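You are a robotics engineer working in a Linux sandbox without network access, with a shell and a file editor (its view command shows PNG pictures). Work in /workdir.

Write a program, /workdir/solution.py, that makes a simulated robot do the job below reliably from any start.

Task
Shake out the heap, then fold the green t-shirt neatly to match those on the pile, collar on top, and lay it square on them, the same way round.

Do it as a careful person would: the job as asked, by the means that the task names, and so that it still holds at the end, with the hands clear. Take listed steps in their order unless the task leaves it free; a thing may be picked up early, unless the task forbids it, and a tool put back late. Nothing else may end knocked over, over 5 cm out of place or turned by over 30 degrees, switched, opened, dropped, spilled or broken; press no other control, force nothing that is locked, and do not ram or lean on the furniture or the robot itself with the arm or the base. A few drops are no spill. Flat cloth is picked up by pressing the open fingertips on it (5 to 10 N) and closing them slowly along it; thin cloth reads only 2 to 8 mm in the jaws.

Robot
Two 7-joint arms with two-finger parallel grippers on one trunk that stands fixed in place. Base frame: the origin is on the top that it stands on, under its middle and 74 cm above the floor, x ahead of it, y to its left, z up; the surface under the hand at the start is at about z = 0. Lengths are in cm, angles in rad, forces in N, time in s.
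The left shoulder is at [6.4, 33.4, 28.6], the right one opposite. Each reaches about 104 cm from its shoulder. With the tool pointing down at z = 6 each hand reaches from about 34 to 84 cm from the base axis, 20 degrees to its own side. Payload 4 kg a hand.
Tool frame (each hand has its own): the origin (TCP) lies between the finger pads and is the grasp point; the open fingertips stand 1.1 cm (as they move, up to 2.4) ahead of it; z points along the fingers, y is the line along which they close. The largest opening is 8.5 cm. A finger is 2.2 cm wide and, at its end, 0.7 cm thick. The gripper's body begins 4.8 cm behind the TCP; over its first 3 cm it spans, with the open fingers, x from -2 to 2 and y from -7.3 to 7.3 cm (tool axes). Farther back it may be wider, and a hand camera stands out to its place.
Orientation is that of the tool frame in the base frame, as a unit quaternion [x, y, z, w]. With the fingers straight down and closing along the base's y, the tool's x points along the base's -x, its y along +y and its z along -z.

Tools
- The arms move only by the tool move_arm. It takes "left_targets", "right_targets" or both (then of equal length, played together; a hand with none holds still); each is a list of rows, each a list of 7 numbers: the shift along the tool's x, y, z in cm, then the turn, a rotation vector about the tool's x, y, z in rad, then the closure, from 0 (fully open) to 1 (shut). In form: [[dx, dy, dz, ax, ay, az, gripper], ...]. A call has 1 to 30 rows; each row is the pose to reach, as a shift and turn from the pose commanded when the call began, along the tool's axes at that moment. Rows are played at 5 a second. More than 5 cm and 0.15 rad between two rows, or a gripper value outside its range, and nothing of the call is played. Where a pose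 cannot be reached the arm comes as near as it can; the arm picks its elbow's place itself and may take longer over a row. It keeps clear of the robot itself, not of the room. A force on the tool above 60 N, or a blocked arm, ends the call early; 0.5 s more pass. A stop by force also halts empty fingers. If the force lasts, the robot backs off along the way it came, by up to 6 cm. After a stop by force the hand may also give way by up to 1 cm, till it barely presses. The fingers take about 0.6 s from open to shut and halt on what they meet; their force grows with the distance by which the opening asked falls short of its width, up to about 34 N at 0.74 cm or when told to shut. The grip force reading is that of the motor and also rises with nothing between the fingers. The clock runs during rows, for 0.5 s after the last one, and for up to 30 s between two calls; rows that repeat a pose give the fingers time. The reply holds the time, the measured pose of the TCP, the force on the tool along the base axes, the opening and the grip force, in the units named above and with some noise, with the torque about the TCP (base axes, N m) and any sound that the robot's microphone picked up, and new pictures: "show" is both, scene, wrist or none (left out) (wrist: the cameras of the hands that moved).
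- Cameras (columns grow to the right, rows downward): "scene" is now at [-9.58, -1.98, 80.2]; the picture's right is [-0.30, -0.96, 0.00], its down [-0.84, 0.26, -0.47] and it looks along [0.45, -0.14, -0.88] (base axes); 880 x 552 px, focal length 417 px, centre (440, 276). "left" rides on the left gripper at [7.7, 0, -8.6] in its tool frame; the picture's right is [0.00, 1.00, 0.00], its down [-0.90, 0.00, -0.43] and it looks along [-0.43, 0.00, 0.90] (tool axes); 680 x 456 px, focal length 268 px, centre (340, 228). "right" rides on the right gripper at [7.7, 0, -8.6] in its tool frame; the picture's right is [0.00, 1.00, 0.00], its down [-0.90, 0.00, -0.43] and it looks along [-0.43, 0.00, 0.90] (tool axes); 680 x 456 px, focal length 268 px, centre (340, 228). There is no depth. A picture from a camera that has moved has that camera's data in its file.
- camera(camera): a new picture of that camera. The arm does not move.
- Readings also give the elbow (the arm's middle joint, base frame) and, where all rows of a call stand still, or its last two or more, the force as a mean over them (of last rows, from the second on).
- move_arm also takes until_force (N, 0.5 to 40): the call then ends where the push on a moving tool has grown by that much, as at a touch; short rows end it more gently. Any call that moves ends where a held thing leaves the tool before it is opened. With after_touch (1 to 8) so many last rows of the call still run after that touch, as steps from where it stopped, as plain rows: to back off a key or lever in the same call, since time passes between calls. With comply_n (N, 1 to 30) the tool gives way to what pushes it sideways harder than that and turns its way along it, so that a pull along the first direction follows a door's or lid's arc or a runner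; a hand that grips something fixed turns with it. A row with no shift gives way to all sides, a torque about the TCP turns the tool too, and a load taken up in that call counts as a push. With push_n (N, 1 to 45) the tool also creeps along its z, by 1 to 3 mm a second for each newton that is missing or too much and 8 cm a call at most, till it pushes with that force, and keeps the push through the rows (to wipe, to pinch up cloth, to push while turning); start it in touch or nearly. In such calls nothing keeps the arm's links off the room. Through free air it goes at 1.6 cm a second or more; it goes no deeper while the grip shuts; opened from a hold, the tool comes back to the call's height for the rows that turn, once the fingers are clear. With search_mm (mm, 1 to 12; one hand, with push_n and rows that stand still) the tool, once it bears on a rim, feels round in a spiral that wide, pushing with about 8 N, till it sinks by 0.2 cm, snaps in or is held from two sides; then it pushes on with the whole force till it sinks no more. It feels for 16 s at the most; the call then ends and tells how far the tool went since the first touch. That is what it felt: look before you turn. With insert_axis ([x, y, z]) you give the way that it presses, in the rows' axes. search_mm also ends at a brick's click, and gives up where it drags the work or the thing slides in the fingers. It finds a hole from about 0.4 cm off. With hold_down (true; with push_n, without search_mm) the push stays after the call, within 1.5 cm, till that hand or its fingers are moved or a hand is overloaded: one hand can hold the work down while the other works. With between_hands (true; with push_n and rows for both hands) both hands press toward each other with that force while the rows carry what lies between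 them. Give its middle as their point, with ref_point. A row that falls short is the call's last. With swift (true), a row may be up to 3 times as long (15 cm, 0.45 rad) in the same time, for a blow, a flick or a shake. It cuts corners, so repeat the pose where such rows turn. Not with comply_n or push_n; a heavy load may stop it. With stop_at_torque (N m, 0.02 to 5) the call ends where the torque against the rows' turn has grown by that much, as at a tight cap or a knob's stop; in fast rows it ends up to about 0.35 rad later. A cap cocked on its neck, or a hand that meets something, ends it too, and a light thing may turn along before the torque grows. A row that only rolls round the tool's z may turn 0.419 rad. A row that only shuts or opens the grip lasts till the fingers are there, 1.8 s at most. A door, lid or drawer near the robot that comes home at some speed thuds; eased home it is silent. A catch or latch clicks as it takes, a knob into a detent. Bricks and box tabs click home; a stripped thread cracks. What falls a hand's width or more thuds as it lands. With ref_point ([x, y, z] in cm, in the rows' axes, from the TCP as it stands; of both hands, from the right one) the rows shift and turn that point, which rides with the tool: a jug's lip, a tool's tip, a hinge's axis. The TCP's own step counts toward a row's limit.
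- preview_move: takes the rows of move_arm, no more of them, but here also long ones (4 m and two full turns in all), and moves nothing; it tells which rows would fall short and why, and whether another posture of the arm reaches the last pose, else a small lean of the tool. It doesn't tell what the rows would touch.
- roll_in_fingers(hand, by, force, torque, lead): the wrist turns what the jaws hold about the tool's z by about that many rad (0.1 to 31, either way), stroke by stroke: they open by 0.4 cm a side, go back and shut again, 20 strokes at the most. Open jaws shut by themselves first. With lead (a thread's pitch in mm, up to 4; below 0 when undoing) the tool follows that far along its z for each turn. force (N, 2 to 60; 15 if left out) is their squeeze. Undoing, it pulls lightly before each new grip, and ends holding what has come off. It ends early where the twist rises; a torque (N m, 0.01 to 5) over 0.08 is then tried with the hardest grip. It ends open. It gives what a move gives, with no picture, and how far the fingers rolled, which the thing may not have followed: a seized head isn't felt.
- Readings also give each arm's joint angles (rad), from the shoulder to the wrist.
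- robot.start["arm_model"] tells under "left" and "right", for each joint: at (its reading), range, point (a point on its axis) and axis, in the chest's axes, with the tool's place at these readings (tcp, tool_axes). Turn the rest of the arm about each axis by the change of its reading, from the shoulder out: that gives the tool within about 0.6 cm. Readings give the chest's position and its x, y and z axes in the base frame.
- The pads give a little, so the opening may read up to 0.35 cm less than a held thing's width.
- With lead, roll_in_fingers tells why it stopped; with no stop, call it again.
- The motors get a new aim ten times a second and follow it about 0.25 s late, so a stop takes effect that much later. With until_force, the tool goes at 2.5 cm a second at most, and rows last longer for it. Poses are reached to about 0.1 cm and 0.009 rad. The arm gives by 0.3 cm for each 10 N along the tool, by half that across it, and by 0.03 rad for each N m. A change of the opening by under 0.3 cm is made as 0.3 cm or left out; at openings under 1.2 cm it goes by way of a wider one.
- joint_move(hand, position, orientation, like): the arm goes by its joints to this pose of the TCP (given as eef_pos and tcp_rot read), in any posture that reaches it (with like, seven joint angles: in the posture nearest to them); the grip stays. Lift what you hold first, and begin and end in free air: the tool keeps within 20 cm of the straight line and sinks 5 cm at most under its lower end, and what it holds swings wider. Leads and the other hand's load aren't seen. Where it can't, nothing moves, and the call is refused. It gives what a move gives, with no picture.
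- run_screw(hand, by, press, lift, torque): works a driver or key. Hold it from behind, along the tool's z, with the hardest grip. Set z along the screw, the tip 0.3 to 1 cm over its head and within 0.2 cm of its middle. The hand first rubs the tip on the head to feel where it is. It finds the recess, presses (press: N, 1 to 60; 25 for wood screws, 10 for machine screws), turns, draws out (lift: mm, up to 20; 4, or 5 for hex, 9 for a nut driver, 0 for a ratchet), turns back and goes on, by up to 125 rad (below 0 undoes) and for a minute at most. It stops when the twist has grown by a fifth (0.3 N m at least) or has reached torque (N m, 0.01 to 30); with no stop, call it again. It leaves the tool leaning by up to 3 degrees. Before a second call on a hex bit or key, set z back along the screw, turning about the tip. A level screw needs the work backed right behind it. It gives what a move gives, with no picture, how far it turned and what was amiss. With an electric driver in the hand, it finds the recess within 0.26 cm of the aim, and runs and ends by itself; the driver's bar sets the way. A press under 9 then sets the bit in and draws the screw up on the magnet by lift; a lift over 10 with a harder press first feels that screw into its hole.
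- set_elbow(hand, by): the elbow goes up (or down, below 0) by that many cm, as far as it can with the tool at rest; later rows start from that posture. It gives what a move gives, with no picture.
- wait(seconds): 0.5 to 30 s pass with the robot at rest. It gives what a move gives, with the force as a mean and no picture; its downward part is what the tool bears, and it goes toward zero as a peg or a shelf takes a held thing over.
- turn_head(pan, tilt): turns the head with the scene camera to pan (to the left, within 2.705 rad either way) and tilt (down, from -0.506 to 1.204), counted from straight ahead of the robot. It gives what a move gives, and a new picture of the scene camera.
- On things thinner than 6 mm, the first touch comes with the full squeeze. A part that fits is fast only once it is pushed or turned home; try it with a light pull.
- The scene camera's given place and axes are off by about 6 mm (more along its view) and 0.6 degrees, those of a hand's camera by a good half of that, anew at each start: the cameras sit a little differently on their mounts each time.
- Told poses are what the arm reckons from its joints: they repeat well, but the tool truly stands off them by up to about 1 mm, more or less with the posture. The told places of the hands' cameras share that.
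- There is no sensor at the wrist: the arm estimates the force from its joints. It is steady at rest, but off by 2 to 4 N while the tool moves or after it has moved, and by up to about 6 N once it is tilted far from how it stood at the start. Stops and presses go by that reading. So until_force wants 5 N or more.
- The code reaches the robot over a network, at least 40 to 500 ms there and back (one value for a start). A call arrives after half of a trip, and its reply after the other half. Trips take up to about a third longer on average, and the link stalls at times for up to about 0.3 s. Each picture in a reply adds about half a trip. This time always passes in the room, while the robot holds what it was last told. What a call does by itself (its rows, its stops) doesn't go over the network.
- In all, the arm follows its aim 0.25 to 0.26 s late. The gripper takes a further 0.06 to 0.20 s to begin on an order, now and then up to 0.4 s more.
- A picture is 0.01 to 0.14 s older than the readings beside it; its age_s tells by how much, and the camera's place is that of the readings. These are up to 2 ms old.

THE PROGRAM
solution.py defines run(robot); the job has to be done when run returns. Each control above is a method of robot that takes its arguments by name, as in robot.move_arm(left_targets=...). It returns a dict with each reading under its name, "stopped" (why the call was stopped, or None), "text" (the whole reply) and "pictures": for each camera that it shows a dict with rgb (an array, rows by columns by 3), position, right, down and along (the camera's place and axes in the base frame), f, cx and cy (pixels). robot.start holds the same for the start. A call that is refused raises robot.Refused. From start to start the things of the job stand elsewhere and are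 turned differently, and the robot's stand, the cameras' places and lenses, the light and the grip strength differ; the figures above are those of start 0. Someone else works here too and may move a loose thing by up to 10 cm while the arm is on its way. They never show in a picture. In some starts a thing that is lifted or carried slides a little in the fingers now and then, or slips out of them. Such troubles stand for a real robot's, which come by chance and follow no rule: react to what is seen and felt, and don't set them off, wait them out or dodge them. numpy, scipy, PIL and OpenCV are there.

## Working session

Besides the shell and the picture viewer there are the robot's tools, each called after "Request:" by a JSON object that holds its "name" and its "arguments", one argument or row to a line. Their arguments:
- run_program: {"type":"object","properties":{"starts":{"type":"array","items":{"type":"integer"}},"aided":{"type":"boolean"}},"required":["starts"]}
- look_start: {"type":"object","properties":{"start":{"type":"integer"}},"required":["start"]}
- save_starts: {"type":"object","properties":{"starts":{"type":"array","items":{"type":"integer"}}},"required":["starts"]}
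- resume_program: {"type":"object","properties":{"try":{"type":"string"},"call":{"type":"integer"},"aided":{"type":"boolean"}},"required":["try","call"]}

Start 0 reads:
t: 0.0
left_eef_pos: [45.68, -5.34, 37.49]
left_tcp_rot: [0.0, 1.0, 0.0, 0.0]
left_force: [0.0, 0.0, 0.0]
left_torque: [0.0, 0.0, 0.0]
left_width: 8.51
left_grip_force: 0.1
left_joint angles: [0.777, 0.611, 0.024, 0.785, -0.014, 1.744, 2.384]
left_elbow: [23.59, 16.4, 63.0]
right_eef_pos: [38.3, -45.85, 32.18]
right_tcp_rot: [0.0, 1.0, 0.0, 0.0]
right_force: [0.0, 0.0, 0.0]
right_torque: [0.0, 0.0, 0.0]
right_width: 8.51
right_grip_force: 0.1
right_joint angles: [0.185, 0.101, 0.637, 1.723, -0.063, 1.339, -2.679]
right_elbow: [10.6, -32.8, 70.4]
chest position: [0.02, -0.0, 28.6]
chest axes: [[1.0, -0.0002, 0.0], [0.0002, 1.0, 0.0], [0.0, 0.0, 1.0]]
head pan, tilt: [-0.3, 1.08]
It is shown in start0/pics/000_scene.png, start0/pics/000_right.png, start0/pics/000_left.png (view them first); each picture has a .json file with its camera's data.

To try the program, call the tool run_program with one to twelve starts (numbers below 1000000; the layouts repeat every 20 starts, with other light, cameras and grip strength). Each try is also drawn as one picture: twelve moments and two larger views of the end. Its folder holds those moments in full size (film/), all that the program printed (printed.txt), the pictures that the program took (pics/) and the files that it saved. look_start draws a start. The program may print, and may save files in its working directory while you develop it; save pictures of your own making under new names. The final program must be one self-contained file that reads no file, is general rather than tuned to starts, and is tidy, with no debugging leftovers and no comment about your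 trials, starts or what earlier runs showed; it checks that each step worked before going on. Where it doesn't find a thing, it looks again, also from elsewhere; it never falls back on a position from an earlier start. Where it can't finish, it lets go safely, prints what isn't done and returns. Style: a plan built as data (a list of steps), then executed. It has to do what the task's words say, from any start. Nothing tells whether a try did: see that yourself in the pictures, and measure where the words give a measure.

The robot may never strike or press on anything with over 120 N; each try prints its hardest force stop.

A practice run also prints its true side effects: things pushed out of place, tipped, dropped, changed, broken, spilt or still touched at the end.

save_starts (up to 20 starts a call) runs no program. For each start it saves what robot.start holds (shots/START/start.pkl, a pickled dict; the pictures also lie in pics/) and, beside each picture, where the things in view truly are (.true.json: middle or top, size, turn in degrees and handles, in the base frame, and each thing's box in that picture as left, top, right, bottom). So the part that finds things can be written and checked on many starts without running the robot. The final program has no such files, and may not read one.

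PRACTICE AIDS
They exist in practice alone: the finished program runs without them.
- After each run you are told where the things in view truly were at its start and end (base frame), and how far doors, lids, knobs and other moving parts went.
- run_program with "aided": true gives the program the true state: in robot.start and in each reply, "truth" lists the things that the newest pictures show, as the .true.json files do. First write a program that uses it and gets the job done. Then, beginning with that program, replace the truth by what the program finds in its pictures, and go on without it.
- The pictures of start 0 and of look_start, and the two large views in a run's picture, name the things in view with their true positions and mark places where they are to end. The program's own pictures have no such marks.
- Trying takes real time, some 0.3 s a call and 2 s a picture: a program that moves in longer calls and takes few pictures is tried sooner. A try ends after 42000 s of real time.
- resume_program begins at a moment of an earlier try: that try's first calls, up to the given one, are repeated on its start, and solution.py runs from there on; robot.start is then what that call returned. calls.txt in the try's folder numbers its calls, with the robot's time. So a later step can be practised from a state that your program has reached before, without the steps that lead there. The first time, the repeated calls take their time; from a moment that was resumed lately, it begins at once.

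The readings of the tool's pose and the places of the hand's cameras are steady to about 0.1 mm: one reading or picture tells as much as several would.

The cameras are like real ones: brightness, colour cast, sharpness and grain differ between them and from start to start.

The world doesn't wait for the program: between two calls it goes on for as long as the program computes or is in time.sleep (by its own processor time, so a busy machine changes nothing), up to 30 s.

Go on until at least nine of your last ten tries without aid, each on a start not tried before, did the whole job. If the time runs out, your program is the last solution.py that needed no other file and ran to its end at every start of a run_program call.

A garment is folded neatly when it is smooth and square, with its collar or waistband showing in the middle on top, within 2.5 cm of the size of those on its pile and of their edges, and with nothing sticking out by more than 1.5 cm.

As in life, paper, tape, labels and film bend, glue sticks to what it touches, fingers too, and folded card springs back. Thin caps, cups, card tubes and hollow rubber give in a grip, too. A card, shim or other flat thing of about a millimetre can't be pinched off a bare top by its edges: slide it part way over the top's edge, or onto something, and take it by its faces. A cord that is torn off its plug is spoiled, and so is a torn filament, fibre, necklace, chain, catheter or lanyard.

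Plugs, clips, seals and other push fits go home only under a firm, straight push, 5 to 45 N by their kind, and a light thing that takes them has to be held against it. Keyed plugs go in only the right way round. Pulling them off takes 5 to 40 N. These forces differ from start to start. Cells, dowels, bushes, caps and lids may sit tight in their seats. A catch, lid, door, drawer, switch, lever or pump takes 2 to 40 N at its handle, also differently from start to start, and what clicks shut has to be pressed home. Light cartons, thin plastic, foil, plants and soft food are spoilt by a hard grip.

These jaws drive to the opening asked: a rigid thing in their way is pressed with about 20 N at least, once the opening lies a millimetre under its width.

```bash
cd /workdir; ls -laR . | head -60; cat start0/pics/*.json; nproc; free -g; python3 -V
```

```text
.:
total 16
drwxr-xr-x  4 agent agent 4096 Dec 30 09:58 .
drwxr-xr-x 22 root  root  4096 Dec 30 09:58 ..
drwxr-xr-x  2 agent agent 4096 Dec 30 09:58 pics
drwxr-xr-x  3 agent agent 4096 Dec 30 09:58 start0

./pics:
total 8
drwxr-xr-x 2 agent agent 4096 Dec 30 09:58 .
drwxr-xr-x 4 agent agent 4096 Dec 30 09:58 ..

./start0:
total 12
drwxr-xr-x 3 agent agent 4096 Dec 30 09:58 .
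drwxr-xr-x 4 agent agent 4096 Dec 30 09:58 ..
drwxr-xr-x 2 agent agent 4096 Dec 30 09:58 pics

./start0/pics:
total 1364
drwxr-xr-x 2 agent agent   4096 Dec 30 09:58 .
drwxr-xr-x 3 agent agent   4096 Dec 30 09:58 ..
-rw-r--r-- 1 agent agent    183 Jan  1  1970 000_left.json
-rw-r--r-- 1 agent agent 409583 Jan  1  1970 000_left.png
-rw-r--r-- 1 agent agent    191 Jan  1  1970 000_right.json
-rw-r--r-- 1 agent agent 361702 Jan  1  1970 000_right.png
-rw-r--r-- 1 agent agent    195 Jan  1  1970 000_scene.json
-rw-r--r-- 1 agent agent 599708 Jan  1  1970 000_scene.png
{"position": [37.98, -5.33, 46.1], "right": [-0.0001, 1.0, -0.0], "down": [0.9023, 0.0, 0.4312], "along": [0.4312, 0.0, -0.9023], "f": 268.5, "cx": 340.0, "cy": 228.0, "age_s": 0.016}{"position": [30.64, -45.84, 40.75], "right": [-0.0004, 1.0, 0.0009], "down": [0.9024, -0.0, 0.4308], "along": [0.4308, 0.0009, -0.9024], "f": 268.5, "cx": 340.0, "cy": 228.0, "age_s": 0.015}{"position": [-9.58, -1.98, 80.2], "right": [-0.2962, -0.9551, 0.0], "down": [-0.8427, 0.2613, -0.4708], "along": [0.4496, -0.1395, -0.8823], "f": 417.3, "cx": 440.0, "cy": 276.0, "age_s": 0.047}2
               total        used        free      shared  buff/cache   available
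Mem:               3           0           3           0           0           3
Swap:              0           0           0
Python 3.13.15
```

View /workdir/start0/pics/000_scene.png

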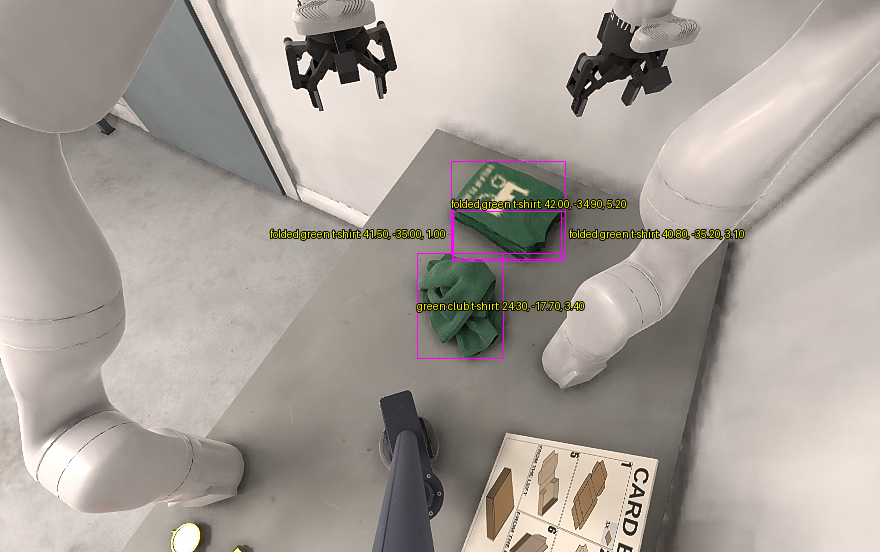

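View /workdir/start0/pics/000_right.png

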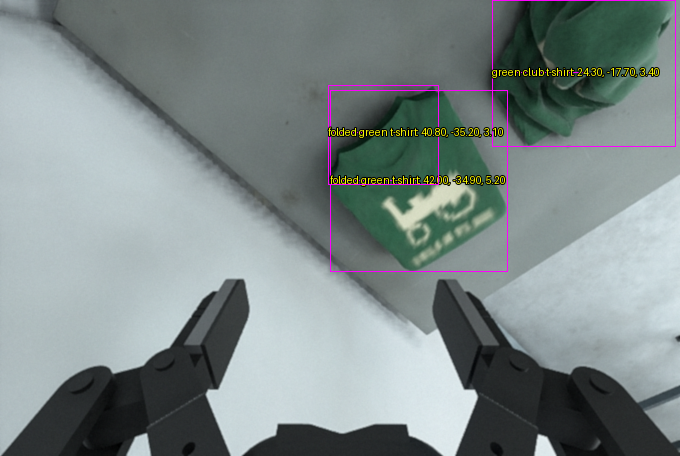

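View /workdir/start0/pics/000_left.png

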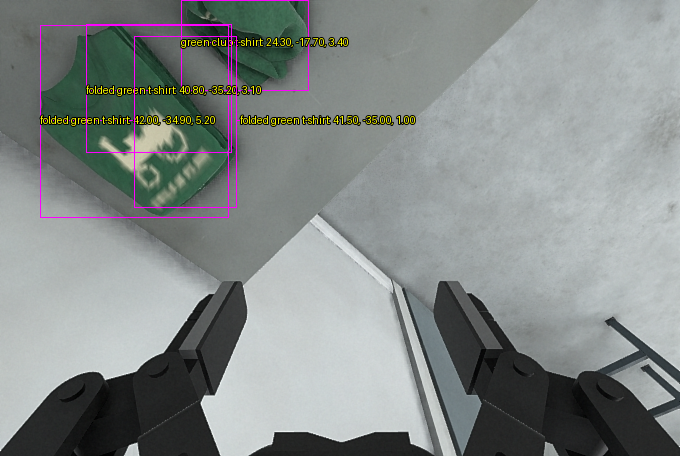

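Request:
{"name": "save_starts", "arguments": {
  "starts": [0,1,2,3,4,5,6,7,8,9,10,11,12,13,14,15,16,17,18,19]
}}

```text
shots/0: start.pkl, pics/000_scene.true.json, pics/000_right.true.json, pics/000_left.true.json
shots/1: start.pkl, pics/000_scene.true.json, pics/000_right.true.json, pics/000_left.true.json
shots/2: start.pkl, pics/000_scene.true.json, pics/000_right.true.json, pics/000_left.true.json
shots/3: start.pkl, pics/000_scene.true.json, pics/000_right.true.json, pics/000_left.true.json
shots/4: start.pkl, pics/000_scene.true.json, pics/000_right.true.json, pics/000_left.true.json
shots/5: start.pkl, pics/000_scene.true.json, pics/000_right.true.json, pics/000_left.true.json
shots/6: start.pkl, pics/000_scene.true.json, pics/000_right.true.json, pics/000_left.true.json
shots/7: start.pkl, pics/000_scene.true.json, pics/000_right.true.json, pics/000_left.true.json
shots/8: start.pkl, pics/000_scene.true.json, pics/000_right.true.json, pics/000_left.true.json
shots/9: start.pkl, pics/000_scene.true.json, pics/000_right.true.json, pics/000_left.true.json
shots/10: start.pkl, pics/000_scene.true.json, pics/000_right.true.json, pics/000_left.true.json
shots/11: start.pkl, pics/000_scene.true.json, pics/000_right.true.json, pics/000_left.true.json
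shots/12: start.pkl, pics/000_scene.true.json, pics/000_right.true.json, pics/000_left.true.json
shots/13: start.pkl, pics/000_scene.true.json, pics/000_right.true.json, pics/000_left.true.json
shots/14: start.pkl, pics/000_scene.true.json, pics/000_right.true.json, pics/000_left.true.json
shots/15: start.pkl, pics/000_scene.true.json, pics/000_right.true.json, pics/000_left.true.json
shots/16: start.pkl, pics/000_scene.true.json, pics/000_right.true.json, pics/000_left.true.json
shots/17: start.pkl, pics/000_scene.true.json, pics/000_right.true.json, pics/000_left.true.json
shots/18: start.pkl, pics/000_scene.true.json, pics/000_right.true.json, pics/000_left.true.json
shots/19: start.pkl, pics/000_scene.true.json, pics/000_right.true.json, pics/000_left.true.json
```

```bash
cd /workdir; ls shots shots/0 shots/0/pics; cat shots/0/pics/000_scene.true.json; python3 - <<'E'
import pickle
s=pickle.load(open('shots/0/start.pkl','rb'))
for k,v in s.items():
    if k=='pictures':
        for c,p in v.items(): print(c,{a:(b if a!='rgb' else b.shape) for a,b in p.items()})
    else: print(k,v)
E
pip list 2>/dev/null; which gcc g++ cc clang
```

```text
shots:
0
1
10
11
12
13
14
15
16
17
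18
19
2
3
4
5
6
7
8
9

shots/0:
pics
start.pkl

shots/0/pics:
000_left.json
000_left.png
000_left.true.json
000_right.json
000_right.png
000_right.true.json
000_scene.json
000_scene.png
000_scene.true.json
{"time_s": 0.0, "things": [{"name": "green club t-shirt", "centre": [24.3, -17.7, 3.4], "corners": [[12.3, -14.3, 1.1], [13.7, -21.4, 3.6], [36.4, -18.5, 0.4], [34.8, -13.5, 0.7]], "top_z": 11.8, "own_corners": [[28.8, -11.1, 0.1], [25.2, -17.3, 0.1], [13.7, -15.3, 0.1], [33.7, -18.3, 0.1]], "lies_open": 0.19, "neck": [17.0, -23.0, 0.8], "box": [417, 253, 503, 358]}, {"name": "folded green t-shirt", "centre": [42.0, -34.9, 5.2], "size": [18.9, 22.9, 2.1], "yaw": 129.0, "tilt": 0, "foot_top_z": [4.2, 6.2], "box": [451, 161, 565, 253]}, {"name": "folded green t-shirt", "centre": [40.8, -35.2, 3.1], "size": [18.9, 22.9, 2.1], "yaw": 130.0, "tilt": 0, "foot_top_z": [1.8, 4.3], "box": [453, 211, 565, 259]}, {"name": "folded green t-shirt", "centre": [41.5, -35.0, 1.0], "size": [18.9, 22.9, 2.1], "yaw": 128.0, "tilt": 0, "foot_top_z": [-0.2, 2.2], "box": [452, 211, 561, 261]}]}stopped None
text t: 0.0
left_eef_pos: [45.68, -5.34, 37.49]
left_tcp_rot: [0.0, 1.0, 0.0, 0.0]
left_force: [0.0, 0.0, 0.0]
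left_torque: [0.0, 0.0, 0.0]
left_width: 8.51
left_grip_force: 0.1
left_joint angles: [0.777, 0.611, 0.024, 0.785, -0.014, 1.744, 2.384]
left_elbow: [23.59, 16.4, 63.0]
right_eef_pos: [38.3, -45.85, 32.18]
right_tcp_rot: [0.0, 1.0, 0.0, 0.0]
right_force: [0.0, 0.0, 0.0]
right_torque: [0.0, 0.0, 0.0]
right_width: 8.51
right_grip_force: 0.1
right_joint angles: [0.185, 0.101, 0.637, 1.723, -0.063, 1.339, -2.679]
right_elbow: [10.6, -32.8, 70.4]
chest position: [0.02, -0.0, 28.6]
chest axes: [[1.0, -0.0002, 0.0], [0.0002, 1.0, 0.0], [0.0, 0.0, 1.0]]
head pan, tilt: [-0.3, 1.08]
t 0.0
left_eef_pos [45.68, -5.34, 37.49]
left_tcp_rot [0.0, 1.0, 0.0, 0.0]
left_force [0.0, 0.0, 0.0]
left_torque [0.0, 0.0, 0.0]
left_width 8.51
left_grip_force 0.1
left_joint angles [0.777, 0.611, 0.024, 0.785, -0.014, 1.744, 2.384]
left_elbow [23.59, 16.4, 63.0]
right_eef_pos [38.3, -45.85, 32.18]
right_tcp_rot [0.0, 1.0, 0.0, 0.0]
right_force [0.0, 0.0, 0.0]
right_torque [0.0, 0.0, 0.0]
right_width 8.51
right_grip_force 0.1
right_joint angles [0.185, 0.101, 0.637, 1.723, -0.063, 1.339, -2.679]
right_elbow [10.6, -32.8, 70.4]
chest position [0.02, -0.0, 28.6]
chest axes [[1.0, -0.0002, 0.0], [0.0002, 1.0, 0.0], [0.0, 0.0, 1.0]]
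head pan, tilt [-0.3, 1.08]
scene {'position': array([-9.58, -1.98, 80.2 ]), 'right': array([-0.2962, -0.9551,  0.    ]), 'down': array([-0.8427,  0.2613, -0.4708]), 'along': array([ 0.4496, -0.1395, -0.8823]), 'f': 417.3, 'cx': 440.0, 'cy': 276.0, 'age_s': 0.047, 'rgb': (552, 880, 3)}
right {'position': array([ 30.64, -45.84,  40.75]), 'right': array([-4.e-04,  1.e+00,  9.e-04]), 'down': array([ 0.9024, -0.    ,  0.4308]), 'along': array([ 4.308e-01,  9.000e-04, -9.024e-01]), 'f': 268.5, 'cx': 340.0, 'cy': 228.0, 'age_s': 0.015, 'rgb': (456, 680, 3)}
left {'position': array([37.98, -5.33, 46.1 ]), 'right': array([-1.e-04,  1.e+00, -0.e+00]), 'down': array([0.9023, 0.    , 0.4312]), 'along': array([ 0.4312,  0.    , -0.9023]), 'f': 268.5, 'cx': 340.0, 'cy': 228.0, 'age_s': 0.016, 'rgb': (456, 680, 3)}
arm_model {'left': {'at': [0.7758, 0.61174, 0.02461, 0.78575, -0.01396, 1.74358, 2.38377], 'range': [[-3.05433, 3.05433], [-2.19911, 2.19911], [-3.05433, 3.05433], [0.03491, 2.53073], [-3.05433, 3.05433], [-2.04204, 2.04204], [-3.05433, 3.05433]], 'point': [[6.0, 33.0, -12.83], [6.38, 33.38, 0.0], [15.45, 25.38, 17.23], [23.63, 16.45, 34.44], [38.1, 1.87, 38.03], [45.67, -5.31, 39.86], [45.67, -5.33, 23.11]], 'axis': [[0.0, 0.0, -1.0], [0.7003, 0.7138, 0.0], [0.4099, -0.4021, 0.8187], [0.6858, 0.7277, 0.0141], [0.7152, -0.6773, 0.1727], [0.6876, 0.7261, 0.0004], [0.0008, -0.0002, -1.0]], 'slides': [False, False, False, False, False, False, False], 'tcp': [45.68, -5.33, 8.91], 'tool_axes': [[-1.0, 0.0003, -0.0007], [0.0003, 1.0, -0.0002], [0.0008, -0.0002, -1.0]]}, 'right': {'at': [0.18518, 0.10071, 0.63635, 1.72229, -0.06213, 1.33867, -2.67908], 'range': [[-3.05433, 3.05433], [-2.19911, 2.19911], [-3.05433, 3.05433], [0.03491, 2.53073], [-3.05433, 3.05433], [-2.04204, 2.04204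], [-3.05433, 3.05433]], 'point': [[6.0, -33.0, -12.83], [6.1, -33.53, 0.0], [8.29, -33.77, 20.94], [10.65, -32.8, 41.83], [29.08, -41.29, 36.99], [38.31, -45.87, 34.56], [38.32, -45.85, 17.81]], 'axis': [[0.0, 0.0, 1.0], [-0.1842, 0.9829, 0.0], [-0.0988, -0.0185, -0.9949], [0.433, 0.8994, -0.0597], [-0.8708, 0.4345, 0.2301], [0.4467, 0.8947, 0.0006], [-0.0003, -0.0006, 1.0]], 'slides': [False, False, False, False, False, False, False], 'tcp': [38.32, -45.84, 3.61], 'tool_axes': [[-1.0, 0.0004, -0.0003], [0.0004, 1.0, 0.0006], [0.0003, 0.0006, -1.0]]}}which: no gcc in (/usr/local/sbin:/usr/local/bin:/usr/sbin:/usr/bin:/sbin:/bin)
which: no g++ in (/usr/local/sbin:/usr/local/bin:/usr/sbin:/usr/bin:/sbin:/bin)
which: no cc in (/usr/local/sbin:/usr/local/bin:/usr/sbin:/usr/bin:/sbin:/bin)
which: no clang in (/usr/local/sbin:/usr/local/bin:/usr/sbin:/usr/bin:/sbin:/bin)
```

```bash
cd /workdir; python3 - <<'E'
import pickle, json, numpy as np, cv2, scipy
print(np.__version__, cv2.__version__, scipy.__version__)
ims=[]
for i in range(20):
    s=pickle.load(open(f'shots/{i}/start.pkl','rb'))
    T={}
    for c in ['scene','left','right']:
        for t in json.load(open(f'shots/{i}/pics/000_{c}.true.json'))['things']:
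            T[(t['name'],tuple(t['centre']))]=t
    print(i,s['left_eef_pos'],s['right_eef_pos'],s['head pan, tilt'],s['chest position'],s['pictures']['scene']['position'], s['pictures']['scene']['f'])
    for t in T.values(): print('    ',{k:v for k,v in t.items() if k not in('box','corners','own_corners')})
    im=s['pictures']['scene']['rgb'].copy()
    cv2.putText(im,str(i),(10,40),0,1.4,(255,0,0),3)
    ims.append(im)
for k in range(5):
    a=ims[4*k:4*k+4]
    cv2.imwrite(f'pics/m{k}.png',np.vstack([np.hstack(a[:2]),np.hstack(a[2:])])[...,::-1])
import pkgutil
print([m.name for m in pkgutil.iter_modules() if 'site-packages' in str(m.module_finder)])
E
```

```text
2.3.5 4.12.0 1.16.1
0 [45.68, -5.34, 37.49] [38.3, -45.85, 32.18] [-0.3, 1.08] [0.02, -0.0, 28.6] [-9.58 -1.98 80.2 ] 417.3
     {'name': 'green club t-shirt', 'centre': [24.3, -17.7, 3.4], 'top_z': 11.8, 'lies_open': 0.19, 'neck': [17.0, -23.0, 0.8]}
     {'name': 'folded green t-shirt', 'centre': [42.0, -34.9, 5.2], 'size': [18.9, 22.9, 2.1], 'yaw': 129.0, 'tilt': 0, 'foot_top_z': [4.2, 6.2]}
     {'name': 'folded green t-shirt', 'centre': [40.8, -35.2, 3.1], 'size': [18.9, 22.9, 2.1], 'yaw': 130.0, 'tilt': 0, 'foot_top_z': [1.8, 4.3]}
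     {'name': 'folded green t-shirt', 'centre': [41.5, -35.0, 1.0], 'size': [18.9, 22.9, 2.1], 'yaw': 128.0, 'tilt': 0, 'foot_top_z': [-0.2, 2.2]}
1 [45.78, -4.23, 37.46] [41.6, -52.21, 27.96] [-0.463, 1.145] [0.01, 0.01, 28.58] [-10.43  -2.78  79.78] 384.1
     {'name': 'green club t-shirt', 'centre': [27.8, -10.8, 3.4], 'top_z': 11.7, 'lies_open': 0.2, 'neck': [21.0, -16.8, 0.8]}
     {'name': 'folded green t-shirt', 'centre': [45.5, -28.1, 5.2], 'size': [18.9, 22.9, 2.1], 'yaw': 150.0, 'tilt': 0, 'foot_top_z': [4.2, 6.2]}
     {'name': 'folded green t-shirt', 'centre': [44.9, -29.1, 3.1], 'size': [18.9, 22.9, 2.1], 'yaw': 151.0, 'tilt': 0, 'foot_top_z': [1.8, 4.3]}
     {'name': 'folded green t-shirt', 'centre': [45.8, -29.0, 1.0], 'size': [18.9, 22.9, 2.1], 'yaw': 148.0, 'tilt': 0, 'foot_top_z': [-0.2, 2.2]}
2 [45.96, -1.82, 36.58] [42.78, -40.67, 31.94] [-0.637, 1.141] [-0.0, -0.02, 28.58] [-10.96  -3.73  79.81] 371.6
     {'name': 'green club t-shirt', 'centre': [22.5, -15.1, 3.4], 'top_z': 11.8, 'lies_open': 0.2, 'neck': [14.0, -18.2, 0.8]}
     {'name': 'folded green t-shirt', 'centre': [39.1, -33.5, 5.2], 'size': [18.9, 22.9, 2.1], 'yaw': 112.0, 'tilt': 0, 'foot_top_z': [4.2, 6.2]}
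     {'name': 'folded green t-shirt', 'centre': [38.2, -33.7, 3.1], 'size': [18.9, 22.9, 2.1], 'yaw': 113.0, 'tilt': 0, 'foot_top_z': [1.8, 4.3]}
     {'name': 'folded green t-shirt', 'centre': [39.2, -34.1, 1.0], 'size': [18.9, 22.9, 2.1], 'yaw': 110.0, 'tilt': 0, 'foot_top_z': [-0.2, 2.2]}
3 [46.0, -0.39, 35.95] [34.51, -47.45, 30.45] [0.024, 1.178] [-0.01, 0.01, 28.57] [-10.03   0.14  79.58] 425.5
     {'name': 'green club t-shirt', 'centre': [25.9, -8.4, 3.4], 'top_z': 11.8, 'lies_open': 0.2, 'neck': [16.9, -9.6, 0.8]}
     {'name': 'folded green t-shirt', 'centre': [34.1, -32.6, 5.2], 'size': [18.9, 22.9, 2.1], 'yaw': 160.0, 'tilt': 0, 'foot_top_z': [4.2, 6.2]}
     {'name': 'folded green t-shirt', 'centre': [33.3, -33.2, 3.1], 'size': [18.9, 22.9, 2.1], 'yaw': 161.0, 'tilt': 0, 'foot_top_z': [1.8, 4.3]}
     {'name': 'folded green t-shirt', 'centre': [34.1, -32.8, 1.0], 'size': [18.9, 22.9, 2.1], 'yaw': 159.0, 'tilt': 0, 'foot_top_z': [-0.2, 2.2]}
4 [46.38, 58.44, 31.11] [37.11, 6.32, 33.63] [1.189, 1.201] [-0.01, 0.0, 28.59] [-13.84   5.39  79.45] 422.3
     {'name': 'green club t-shirt', 'centre': [0.6, 15.9, 3.4], 'top_z': 11.8, 'lies_open': 0.2, 'neck': [-8.4, 14.9, 0.8]}
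     {'name': 'folded green t-shirt', 'centre': [16.3, -9.3, 5.2], 'size': [18.9, 22.9, 2.1], 'yaw': 140.0, 'tilt': 0, 'foot_top_z': [4.2, 6.2]}
     {'name': 'folded green t-shirt', 'centre': [15.7, -10.5, 3.1], 'size': [18.9, 22.9, 2.1], 'yaw': 142.0, 'tilt': 0, 'foot_top_z': [1.8, 4.3]}
     {'name': 'folded green t-shirt', 'centre': [16.3, -10.3, 1.0], 'size': [18.9, 22.9, 2.1], 'yaw': 139.0, 'tilt': 0, 'foot_top_z': [-0.2, 2.2]}
5 [45.94, 1.42, 37.52] [45.42, -43.22, 35.93] [0.136, 1.201] [0.0, -0.0, 28.59] [-10.25   0.8   79.45] 363.7
     {'name': 'green club t-shirt', 'centre': [17.9, -14.0, 3.4], 'top_z': 11.8, 'lies_open': 0.2, 'neck': [11.8, -20.7, 0.8]}
     {'name': 'folded green t-shirt', 'centre': [45.2, -24.5, 5.2], 'size': [18.9, 22.9, 2.1], 'yaw': 124.0, 'tilt': 0, 'foot_top_z': [4.2, 6.2]}
     {'name': 'folded green t-shirt', 'centre': [43.8, -24.3, 3.1], 'size': [18.9, 22.9, 2.1], 'yaw': 126.0, 'tilt': 0, 'foot_top_z': [1.8, 4.3]}
     {'name': 'folded green t-shirt', 'centre': [44.7, -24.5, 1.0], 'size': [18.9, 22.9, 2.1], 'yaw': 123.0, 'tilt': 0, 'foot_top_z': [-0.2, 2.2]}
6 [45.47, -6.62, 37.42] [37.05, -50.59, 36.73] [-0.478, 1.11] [-0.01, -0.01, 28.58] [-10.23  -2.99  80.01] 361.9
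     {'name': 'green club t-shirt', 'centre': [24.2, -16.9, 3.4], 'top_z': 11.8, 'lies_open': 0.2, 'neck': [18.9, -24.2, 0.8]}
     {'name': 'folded green t-shirt', 'centre': [38.1, -32.8, 5.2], 'size': [18.9, 22.9, 2.1], 'yaw': 117.0, 'tilt': 0, 'foot_top_z': [4.2, 6.2]}
     {'name': 'folded green t-shirt', 'centre': [37.0, -32.9, 3.1], 'size': [18.9, 22.9, 2.1], 'yaw': 118.0, 'tilt': 0, 'foot_top_z': [1.8, 4.3]}
     {'name': 'folded green t-shirt', 'centre': [37.9, -33.2, 1.0], 'size': [18.9, 22.9, 2.1], 'yaw': 116.0, 'tilt': 0, 'foot_top_z': [-0.2, 2.2]}
7 [54.23, -3.18, 29.68] [43.33, -45.31, 34.76] [-0.079, 0.99] [-0.01, 0.01, 28.57] [-8.67 -0.57 80.84] 329.5
     {'name': 'green club t-shirt', 'centre': [28.4, -11.8, 3.4], 'top_z': 11.8, 'lies_open': 0.2, 'neck': [20.3, -15.8, 0.8]}
     {'name': 'folded green t-shirt', 'centre': [46.0, -32.2, 5.2], 'size': [18.9, 22.9, 2.1], 'yaw': 152.0, 'tilt': 0, 'foot_top_z': [4.2, 6.2]}
     {'name': 'folded green t-shirt', 'centre': [45.3, -33.1, 3.1], 'size': [18.9, 22.9, 2.1], 'yaw': 153.0, 'tilt': 0, 'foot_top_z': [1.8, 4.3]}
     {'name': 'folded green t-shirt', 'centre': [46.2, -33.0, 1.0], 'size': [18.9, 22.9, 2.1], 'yaw': 151.0, 'tilt': 0, 'foot_top_z': [-0.2, 2.2]}
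8 [41.01, 63.1, 31.76] [37.05, 6.66, 30.31] [0.785, 1.201] [0.02, -0.01, 28.58] [-11.9    4.1   79.45] 372.0
     {'name': 'green club t-shirt', 'centre': [-0.8, 15.7, 3.4], 'top_z': 11.8, 'lies_open': 0.2, 'neck': [-9.3, 12.5, 0.8]}
     {'name': 'folded green t-shirt', 'centre': [22.3, -3.0, 5.2], 'size': [18.9, 22.9, 2.1], 'yaw': 146.0, 'tilt': 0, 'foot_top_z': [4.2, 6.2]}
     {'name': 'folded green t-shirt', 'centre': [21.8, -4.2, 3.1], 'size': [18.9, 22.9, 2.1], 'yaw': 147.0, 'tilt': 0, 'foot_top_z': [1.8, 4.3]}
     {'name': 'folded green t-shirt', 'centre': [22.6, -4.1, 1.0], 'size': [18.9, 22.9, 2.1], 'yaw': 144.0, 'tilt': 0, 'foot_top_z': [-0.2, 2.2]}
9 [45.76, -4.32, 37.48] [40.62, -47.73, 36.29] [-0.4, 1.093] [0.0, 0.0, 28.57] [-9.77 -2.63 79.88] 352.1
     {'name': 'green club t-shirt', 'centre': [25.0, -17.0, 3.4], 'top_z': 11.8, 'lies_open': 0.2, 'neck': [18.2, -23.0, 0.8]}
     {'name': 'folded green t-shirt', 'centre': [43.7, -25.0, 5.2], 'size': [18.9, 22.9, 2.1], 'yaw': 141.0, 'tilt': 0, 'foot_top_z': [4.2, 6.2]}
     {'name': 'folded green t-shirt', 'centre': [43.1, -26.2, 3.1], 'size': [18.9, 22.9, 2.1], 'yaw': 142.0, 'tilt': 0, 'foot_top_z': [1.8, 4.3]}
     {'name': 'folded green t-shirt', 'centre': [43.8, -25.9, 1.0], 'size': [18.9, 22.9, 2.1], 'yaw': 139.0, 'tilt': 0, 'foot_top_z': [-0.2, 2.2]}
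10 [45.62, -5.83, 37.45] [33.64, -31.37, 36.98] [-0.134, 1.148] [0.0, 0.01, 28.59] [-9.84 -0.83 79.76] 441.3
     {'name': 'green club t-shirt', 'centre': [17.2, -10.0, 3.4], 'top_z': 11.8, 'lies_open': 0.2, 'neck': [8.3, -11.5, 0.8]}
     {'name': 'folded green t-shirt', 'centre': [44.9, -30.9, 5.2], 'size': [18.9, 22.9, 2.1], 'yaw': 140.0, 'tilt': 0, 'foot_top_z': [4.2, 6.2]}
     {'name': 'folded green t-shirt', 'centre': [44.3, -32.0, 3.1], 'size': [18.9, 22.9, 2.1], 'yaw': 141.0, 'tilt': 0, 'foot_top_z': [1.8, 4.3]}
     {'name': 'folded green t-shirt', 'centre': [44.9, -31.8, 1.0], 'size': [18.9, 22.9, 2.1], 'yaw': 138.0, 'tilt': 0, 'foot_top_z': [-0.2, 2.2]}
11 [54.37, 0.97, 30.88] [39.78, -50.84, 33.44] [-0.503, 1.164] [-0.02, -0.02, 28.59] [-10.67  -2.92  79.67] 358.5
     {'name': 'green club t-shirt', 'centre': [29.6, -14.3, 3.4], 'top_z': 11.7, 'lies_open': 0.2, 'neck': [23.7, -21.2, 0.8]}
     {'name': 'folded green t-shirt', 'centre': [51.0, -27.7, 5.2], 'size': [18.9, 22.9, 2.1], 'yaw': 121.0, 'tilt': 0, 'foot_top_z': [4.2, 6.2]}
     {'name': 'folded green t-shirt', 'centre': [49.6, -27.6, 3.1], 'size': [18.9, 22.9, 2.1], 'yaw': 122.0, 'tilt': 0, 'foot_top_z': [1.8, 4.3]}
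     {'name': 'folded green t-shirt', 'centre': [50.6, -27.9, 1.0], 'size': [18.9, 22.9, 2.1], 'yaw': 120.0, 'tilt': 0, 'foot_top_z': [-0.2, 2.2]}
12 [53.93, -6.62, 29.79] [43.84, -44.56, 35.24] [-0.019, 1.079] [0.01, -0.0, 28.56] [-9.27 -0.12 80.21] 405.3
     {'name': 'green club t-shirt', 'centre': [27.5, -11.6, 3.4], 'top_z': 11.8, 'lies_open': 0.2, 'neck': [21.3, -18.1, 0.8]}
     {'name': 'folded green t-shirt', 'centre': [42.3, -28.6, 5.2], 'size': [18.9, 22.9, 2.1], 'yaw': 162.0, 'tilt': 0, 'foot_top_z': [4.2, 6.2]}
     {'name': 'folded green t-shirt', 'centre': [41.5, -29.2, 3.1], 'size': [18.9, 22.9, 2.1], 'yaw': 163.0, 'tilt': 0, 'foot_top_z': [1.8, 4.3]}
     {'name': 'folded green t-shirt', 'centre': [42.2, -28.8, 1.0], 'size': [18.9, 22.9, 2.1], 'yaw': 161.0, 'tilt': 0, 'foot_top_z': [-0.2, 2.2]}
13 [54.31, -0.86, 30.12] [42.65, -45.96, 28.87] [-0.487, 1.152] [0.02, -0.0, 28.56] [-10.54  -2.89  79.74] 361.6
     {'name': 'green club t-shirt', 'centre': [21.3, -16.2, 3.4], 'top_z': 11.8, 'lies_open': 0.2, 'neck': [13.0, -19.7, 0.8]}
     {'name': 'folded green t-shirt', 'centre': [38.9, -32.8, 5.2], 'size': [18.9, 22.9, 2.1], 'yaw': 141.0, 'tilt': 0, 'foot_top_z': [4.2, 6.2]}
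     {'name': 'folded green t-shirt', 'centre': [38.4, -34.0, 3.1], 'size': [18.9, 22.9, 2.1], 'yaw': 142.0, 'tilt': 0, 'foot_top_z': [1.8, 4.3]}
     {'name': 'folded green t-shirt', 'centre': [39.0, -33.7, 1.0], 'size': [18.9, 22.9, 2.1], 'yaw': 140.0, 'tilt': 0, 'foot_top_z': [-0.2, 2.2]}
14 [54.36, 0.63, 29.37] [36.01, -49.63, 27.61] [-0.302, 1.11] [0.0, 0.01, 28.59] [-9.79 -1.93 80.01] 366.3
     {'name': 'green club t-shirt', 'centre': [25.7, -14.2, 3.4], 'top_z': 11.8, 'lies_open': 0.2, 'neck': [20.4, -21.5, 0.8]}
     {'name': 'folded green t-shirt', 'centre': [35.7, -33.7, 5.2], 'size': [18.9, 22.9, 2.1], 'yaw': 154.0, 'tilt': 0, 'foot_top_z': [4.2, 6.2]}
     {'name': 'folded green t-shirt', 'centre': [35.0, -34.5, 3.1], 'size': [18.9, 22.9, 2.1], 'yaw': 155.0, 'tilt': 0, 'foot_top_z': [1.8, 4.3]}
     {'name': 'folded green t-shirt', 'centre': [35.9, -34.3, 1.0], 'size': [18.9, 22.9, 2.1], 'yaw': 153.0, 'tilt': 0, 'foot_top_z': [-0.2, 2.2]}
15 [45.79, -4.68, 37.42] [36.4, -45.42, 36.92] [-0.745, 1.201] [-0.0, 0.01, 28.57] [-11.74  -3.93  79.45] 442.4
     {'name': 'green club t-shirt', 'centre': [25.6, -14.1, 3.4], 'top_z': 11.8, 'lies_open': 0.2, 'neck': [19.7, -20.8, 0.8]}
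     {'name': 'folded green t-shirt', 'centre': [41.5, -25.8, 5.2], 'size': [18.9, 22.9, 2.1], 'yaw': 157.0, 'tilt': 0, 'foot_top_z': [4.2, 6.2]}
     {'name': 'folded green t-shirt', 'centre': [40.7, -26.5, 3.1], 'size': [18.9, 22.9, 2.1], 'yaw': 158.0, 'tilt': 0, 'foot_top_z': [1.8, 4.3]}
     {'name': 'folded green t-shirt', 'centre': [41.6, -26.3, 1.0], 'size': [18.9, 22.9, 2.1], 'yaw': 155.0, 'tilt': 0, 'foot_top_z': [-0.2, 2.2]}
16 [45.79, -3.5, 37.4] [40.47, -52.96, 32.73] [-0.155, 1.094] [0.01, -0.0, 28.57] [-9.46 -1.03 80.11] 453.1
     {'name': 'green club t-shirt', 'centre': [28.4, -9.5, 3.4], 'top_z': 11.8, 'lies_open': 0.2, 'neck': [19.9, -12.5, 0.8]}
     {'name': 'folded green t-shirt', 'centre': [40.4, -26.4, 5.2], 'size': [18.9, 22.9, 2.1], 'yaw': 143.0, 'tilt': 0, 'foot_top_z': [4.2, 6.2]}
     {'name': 'folded green t-shirt', 'centre': [39.9, -27.7, 3.1], 'size': [18.9, 22.9, 2.1], 'yaw': 144.0, 'tilt': 0, 'foot_top_z': [1.8, 4.3]}
     {'name': 'folded green t-shirt', 'centre': [40.6, -27.5, 1.0], 'size': [18.9, 22.9, 2.1], 'yaw': 141.0, 'tilt': 0, 'foot_top_z': [-0.2, 2.2]}
17 [45.98, 0.49, 37.42] [35.33, -48.52, 28.51] [0.124, 1.044] [0.01, 0.01, 28.59] [-9.07  0.86 80.45] 350.5
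     {'name': 'green club t-shirt', 'centre': [25.0, -4.0, 3.4], 'top_z': 11.8, 'lies_open': 0.2, 'neck': [16.6, -7.2, 0.8]}
     {'name': 'folded green t-shirt', 'centre': [41.2, -30.8, 5.2], 'size': [18.9, 22.9, 2.1], 'yaw': 131.0, 'tilt': 0, 'foot_top_z': [4.2, 6.2]}
     {'name': 'folded green t-shirt', 'centre': [40.1, -31.2, 3.1], 'size': [18.9, 22.9, 2.1], 'yaw': 132.0, 'tilt': 0, 'foot_top_z': [1.8, 4.3]}
     {'name': 'folded green t-shirt', 'centre': [40.8, -31.0, 1.0], 'size': [18.9, 22.9, 2.1], 'yaw': 130.0, 'tilt': 0, 'foot_top_z': [-0.2, 2.2]}
18 [45.5, -6.67, 37.45] [41.88, -46.65, 34.56] [0.255, 1.147] [0.0, 0.0, 28.57] [-9.98  1.57 79.77] 455.9
     {'name': 'green club t-shirt', 'centre': [26.4, -5.8, 3.4], 'top_z': 11.8, 'lies_open': 0.2, 'neck': [20.2, -12.4, 0.8]}
     {'name': 'folded green t-shirt', 'centre': [40.9, -30.0, 5.2], 'size': [18.9, 22.9, 2.1], 'yaw': 154.0, 'tilt': 0, 'foot_top_z': [4.2, 6.2]}
     {'name': 'folded green t-shirt', 'centre': [40.2, -30.9, 3.1], 'size': [18.9, 22.9, 2.1], 'yaw': 155.0, 'tilt': 0, 'foot_top_z': [1.8, 4.3]}
     {'name': 'folded green t-shirt', 'centre': [41.1, -30.7, 1.0], 'size': [18.9, 22.9, 2.1], 'yaw': 153.0, 'tilt': 0, 'foot_top_z': [-0.2, 2.2]}
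19 [45.58, 6.14, 37.49] [46.44, -28.27, 31.47] [-0.396, 1.093] [-0.0, -0.0, 28.57] [-9.88 -2.56 80.13] 433.8
     {'name': 'green club t-shirt', 'centre': [20.0, -6.9, 3.4], 'top_z': 11.8, 'lies_open': 0.2, 'neck': [11.0, -7.9, 0.8]}
     {'name': 'folded green t-shirt', 'centre': [38.0, -21.4, 5.2], 'size': [18.9, 22.9, 2.1], 'yaw': 146.0, 'tilt': 0, 'foot_top_z': [4.2, 6.2]}
     {'name': 'folded green t-shirt', 'centre': [37.6, -22.6, 3.1], 'size': [18.9, 22.9, 2.1], 'yaw': 147.0, 'tilt': 0, 'foot_top_z': [1.8, 4.3]}
     {'name': 'folded green t-shirt', 'centre': [38.3, -22.5, 1.0], 'size': [18.9, 22.9, 2.1], 'yaw': 145.0, 'tilt': 0, 'foot_top_z': [-0.2, 2.2]}
['OpenGL', 'PIL', 'absl', 'etils', 'fsspec', 'glfw', 'importlib_resources', 'mujoco', 'numpy', 'scipy', 'typing_extensions', 'zipp']
```

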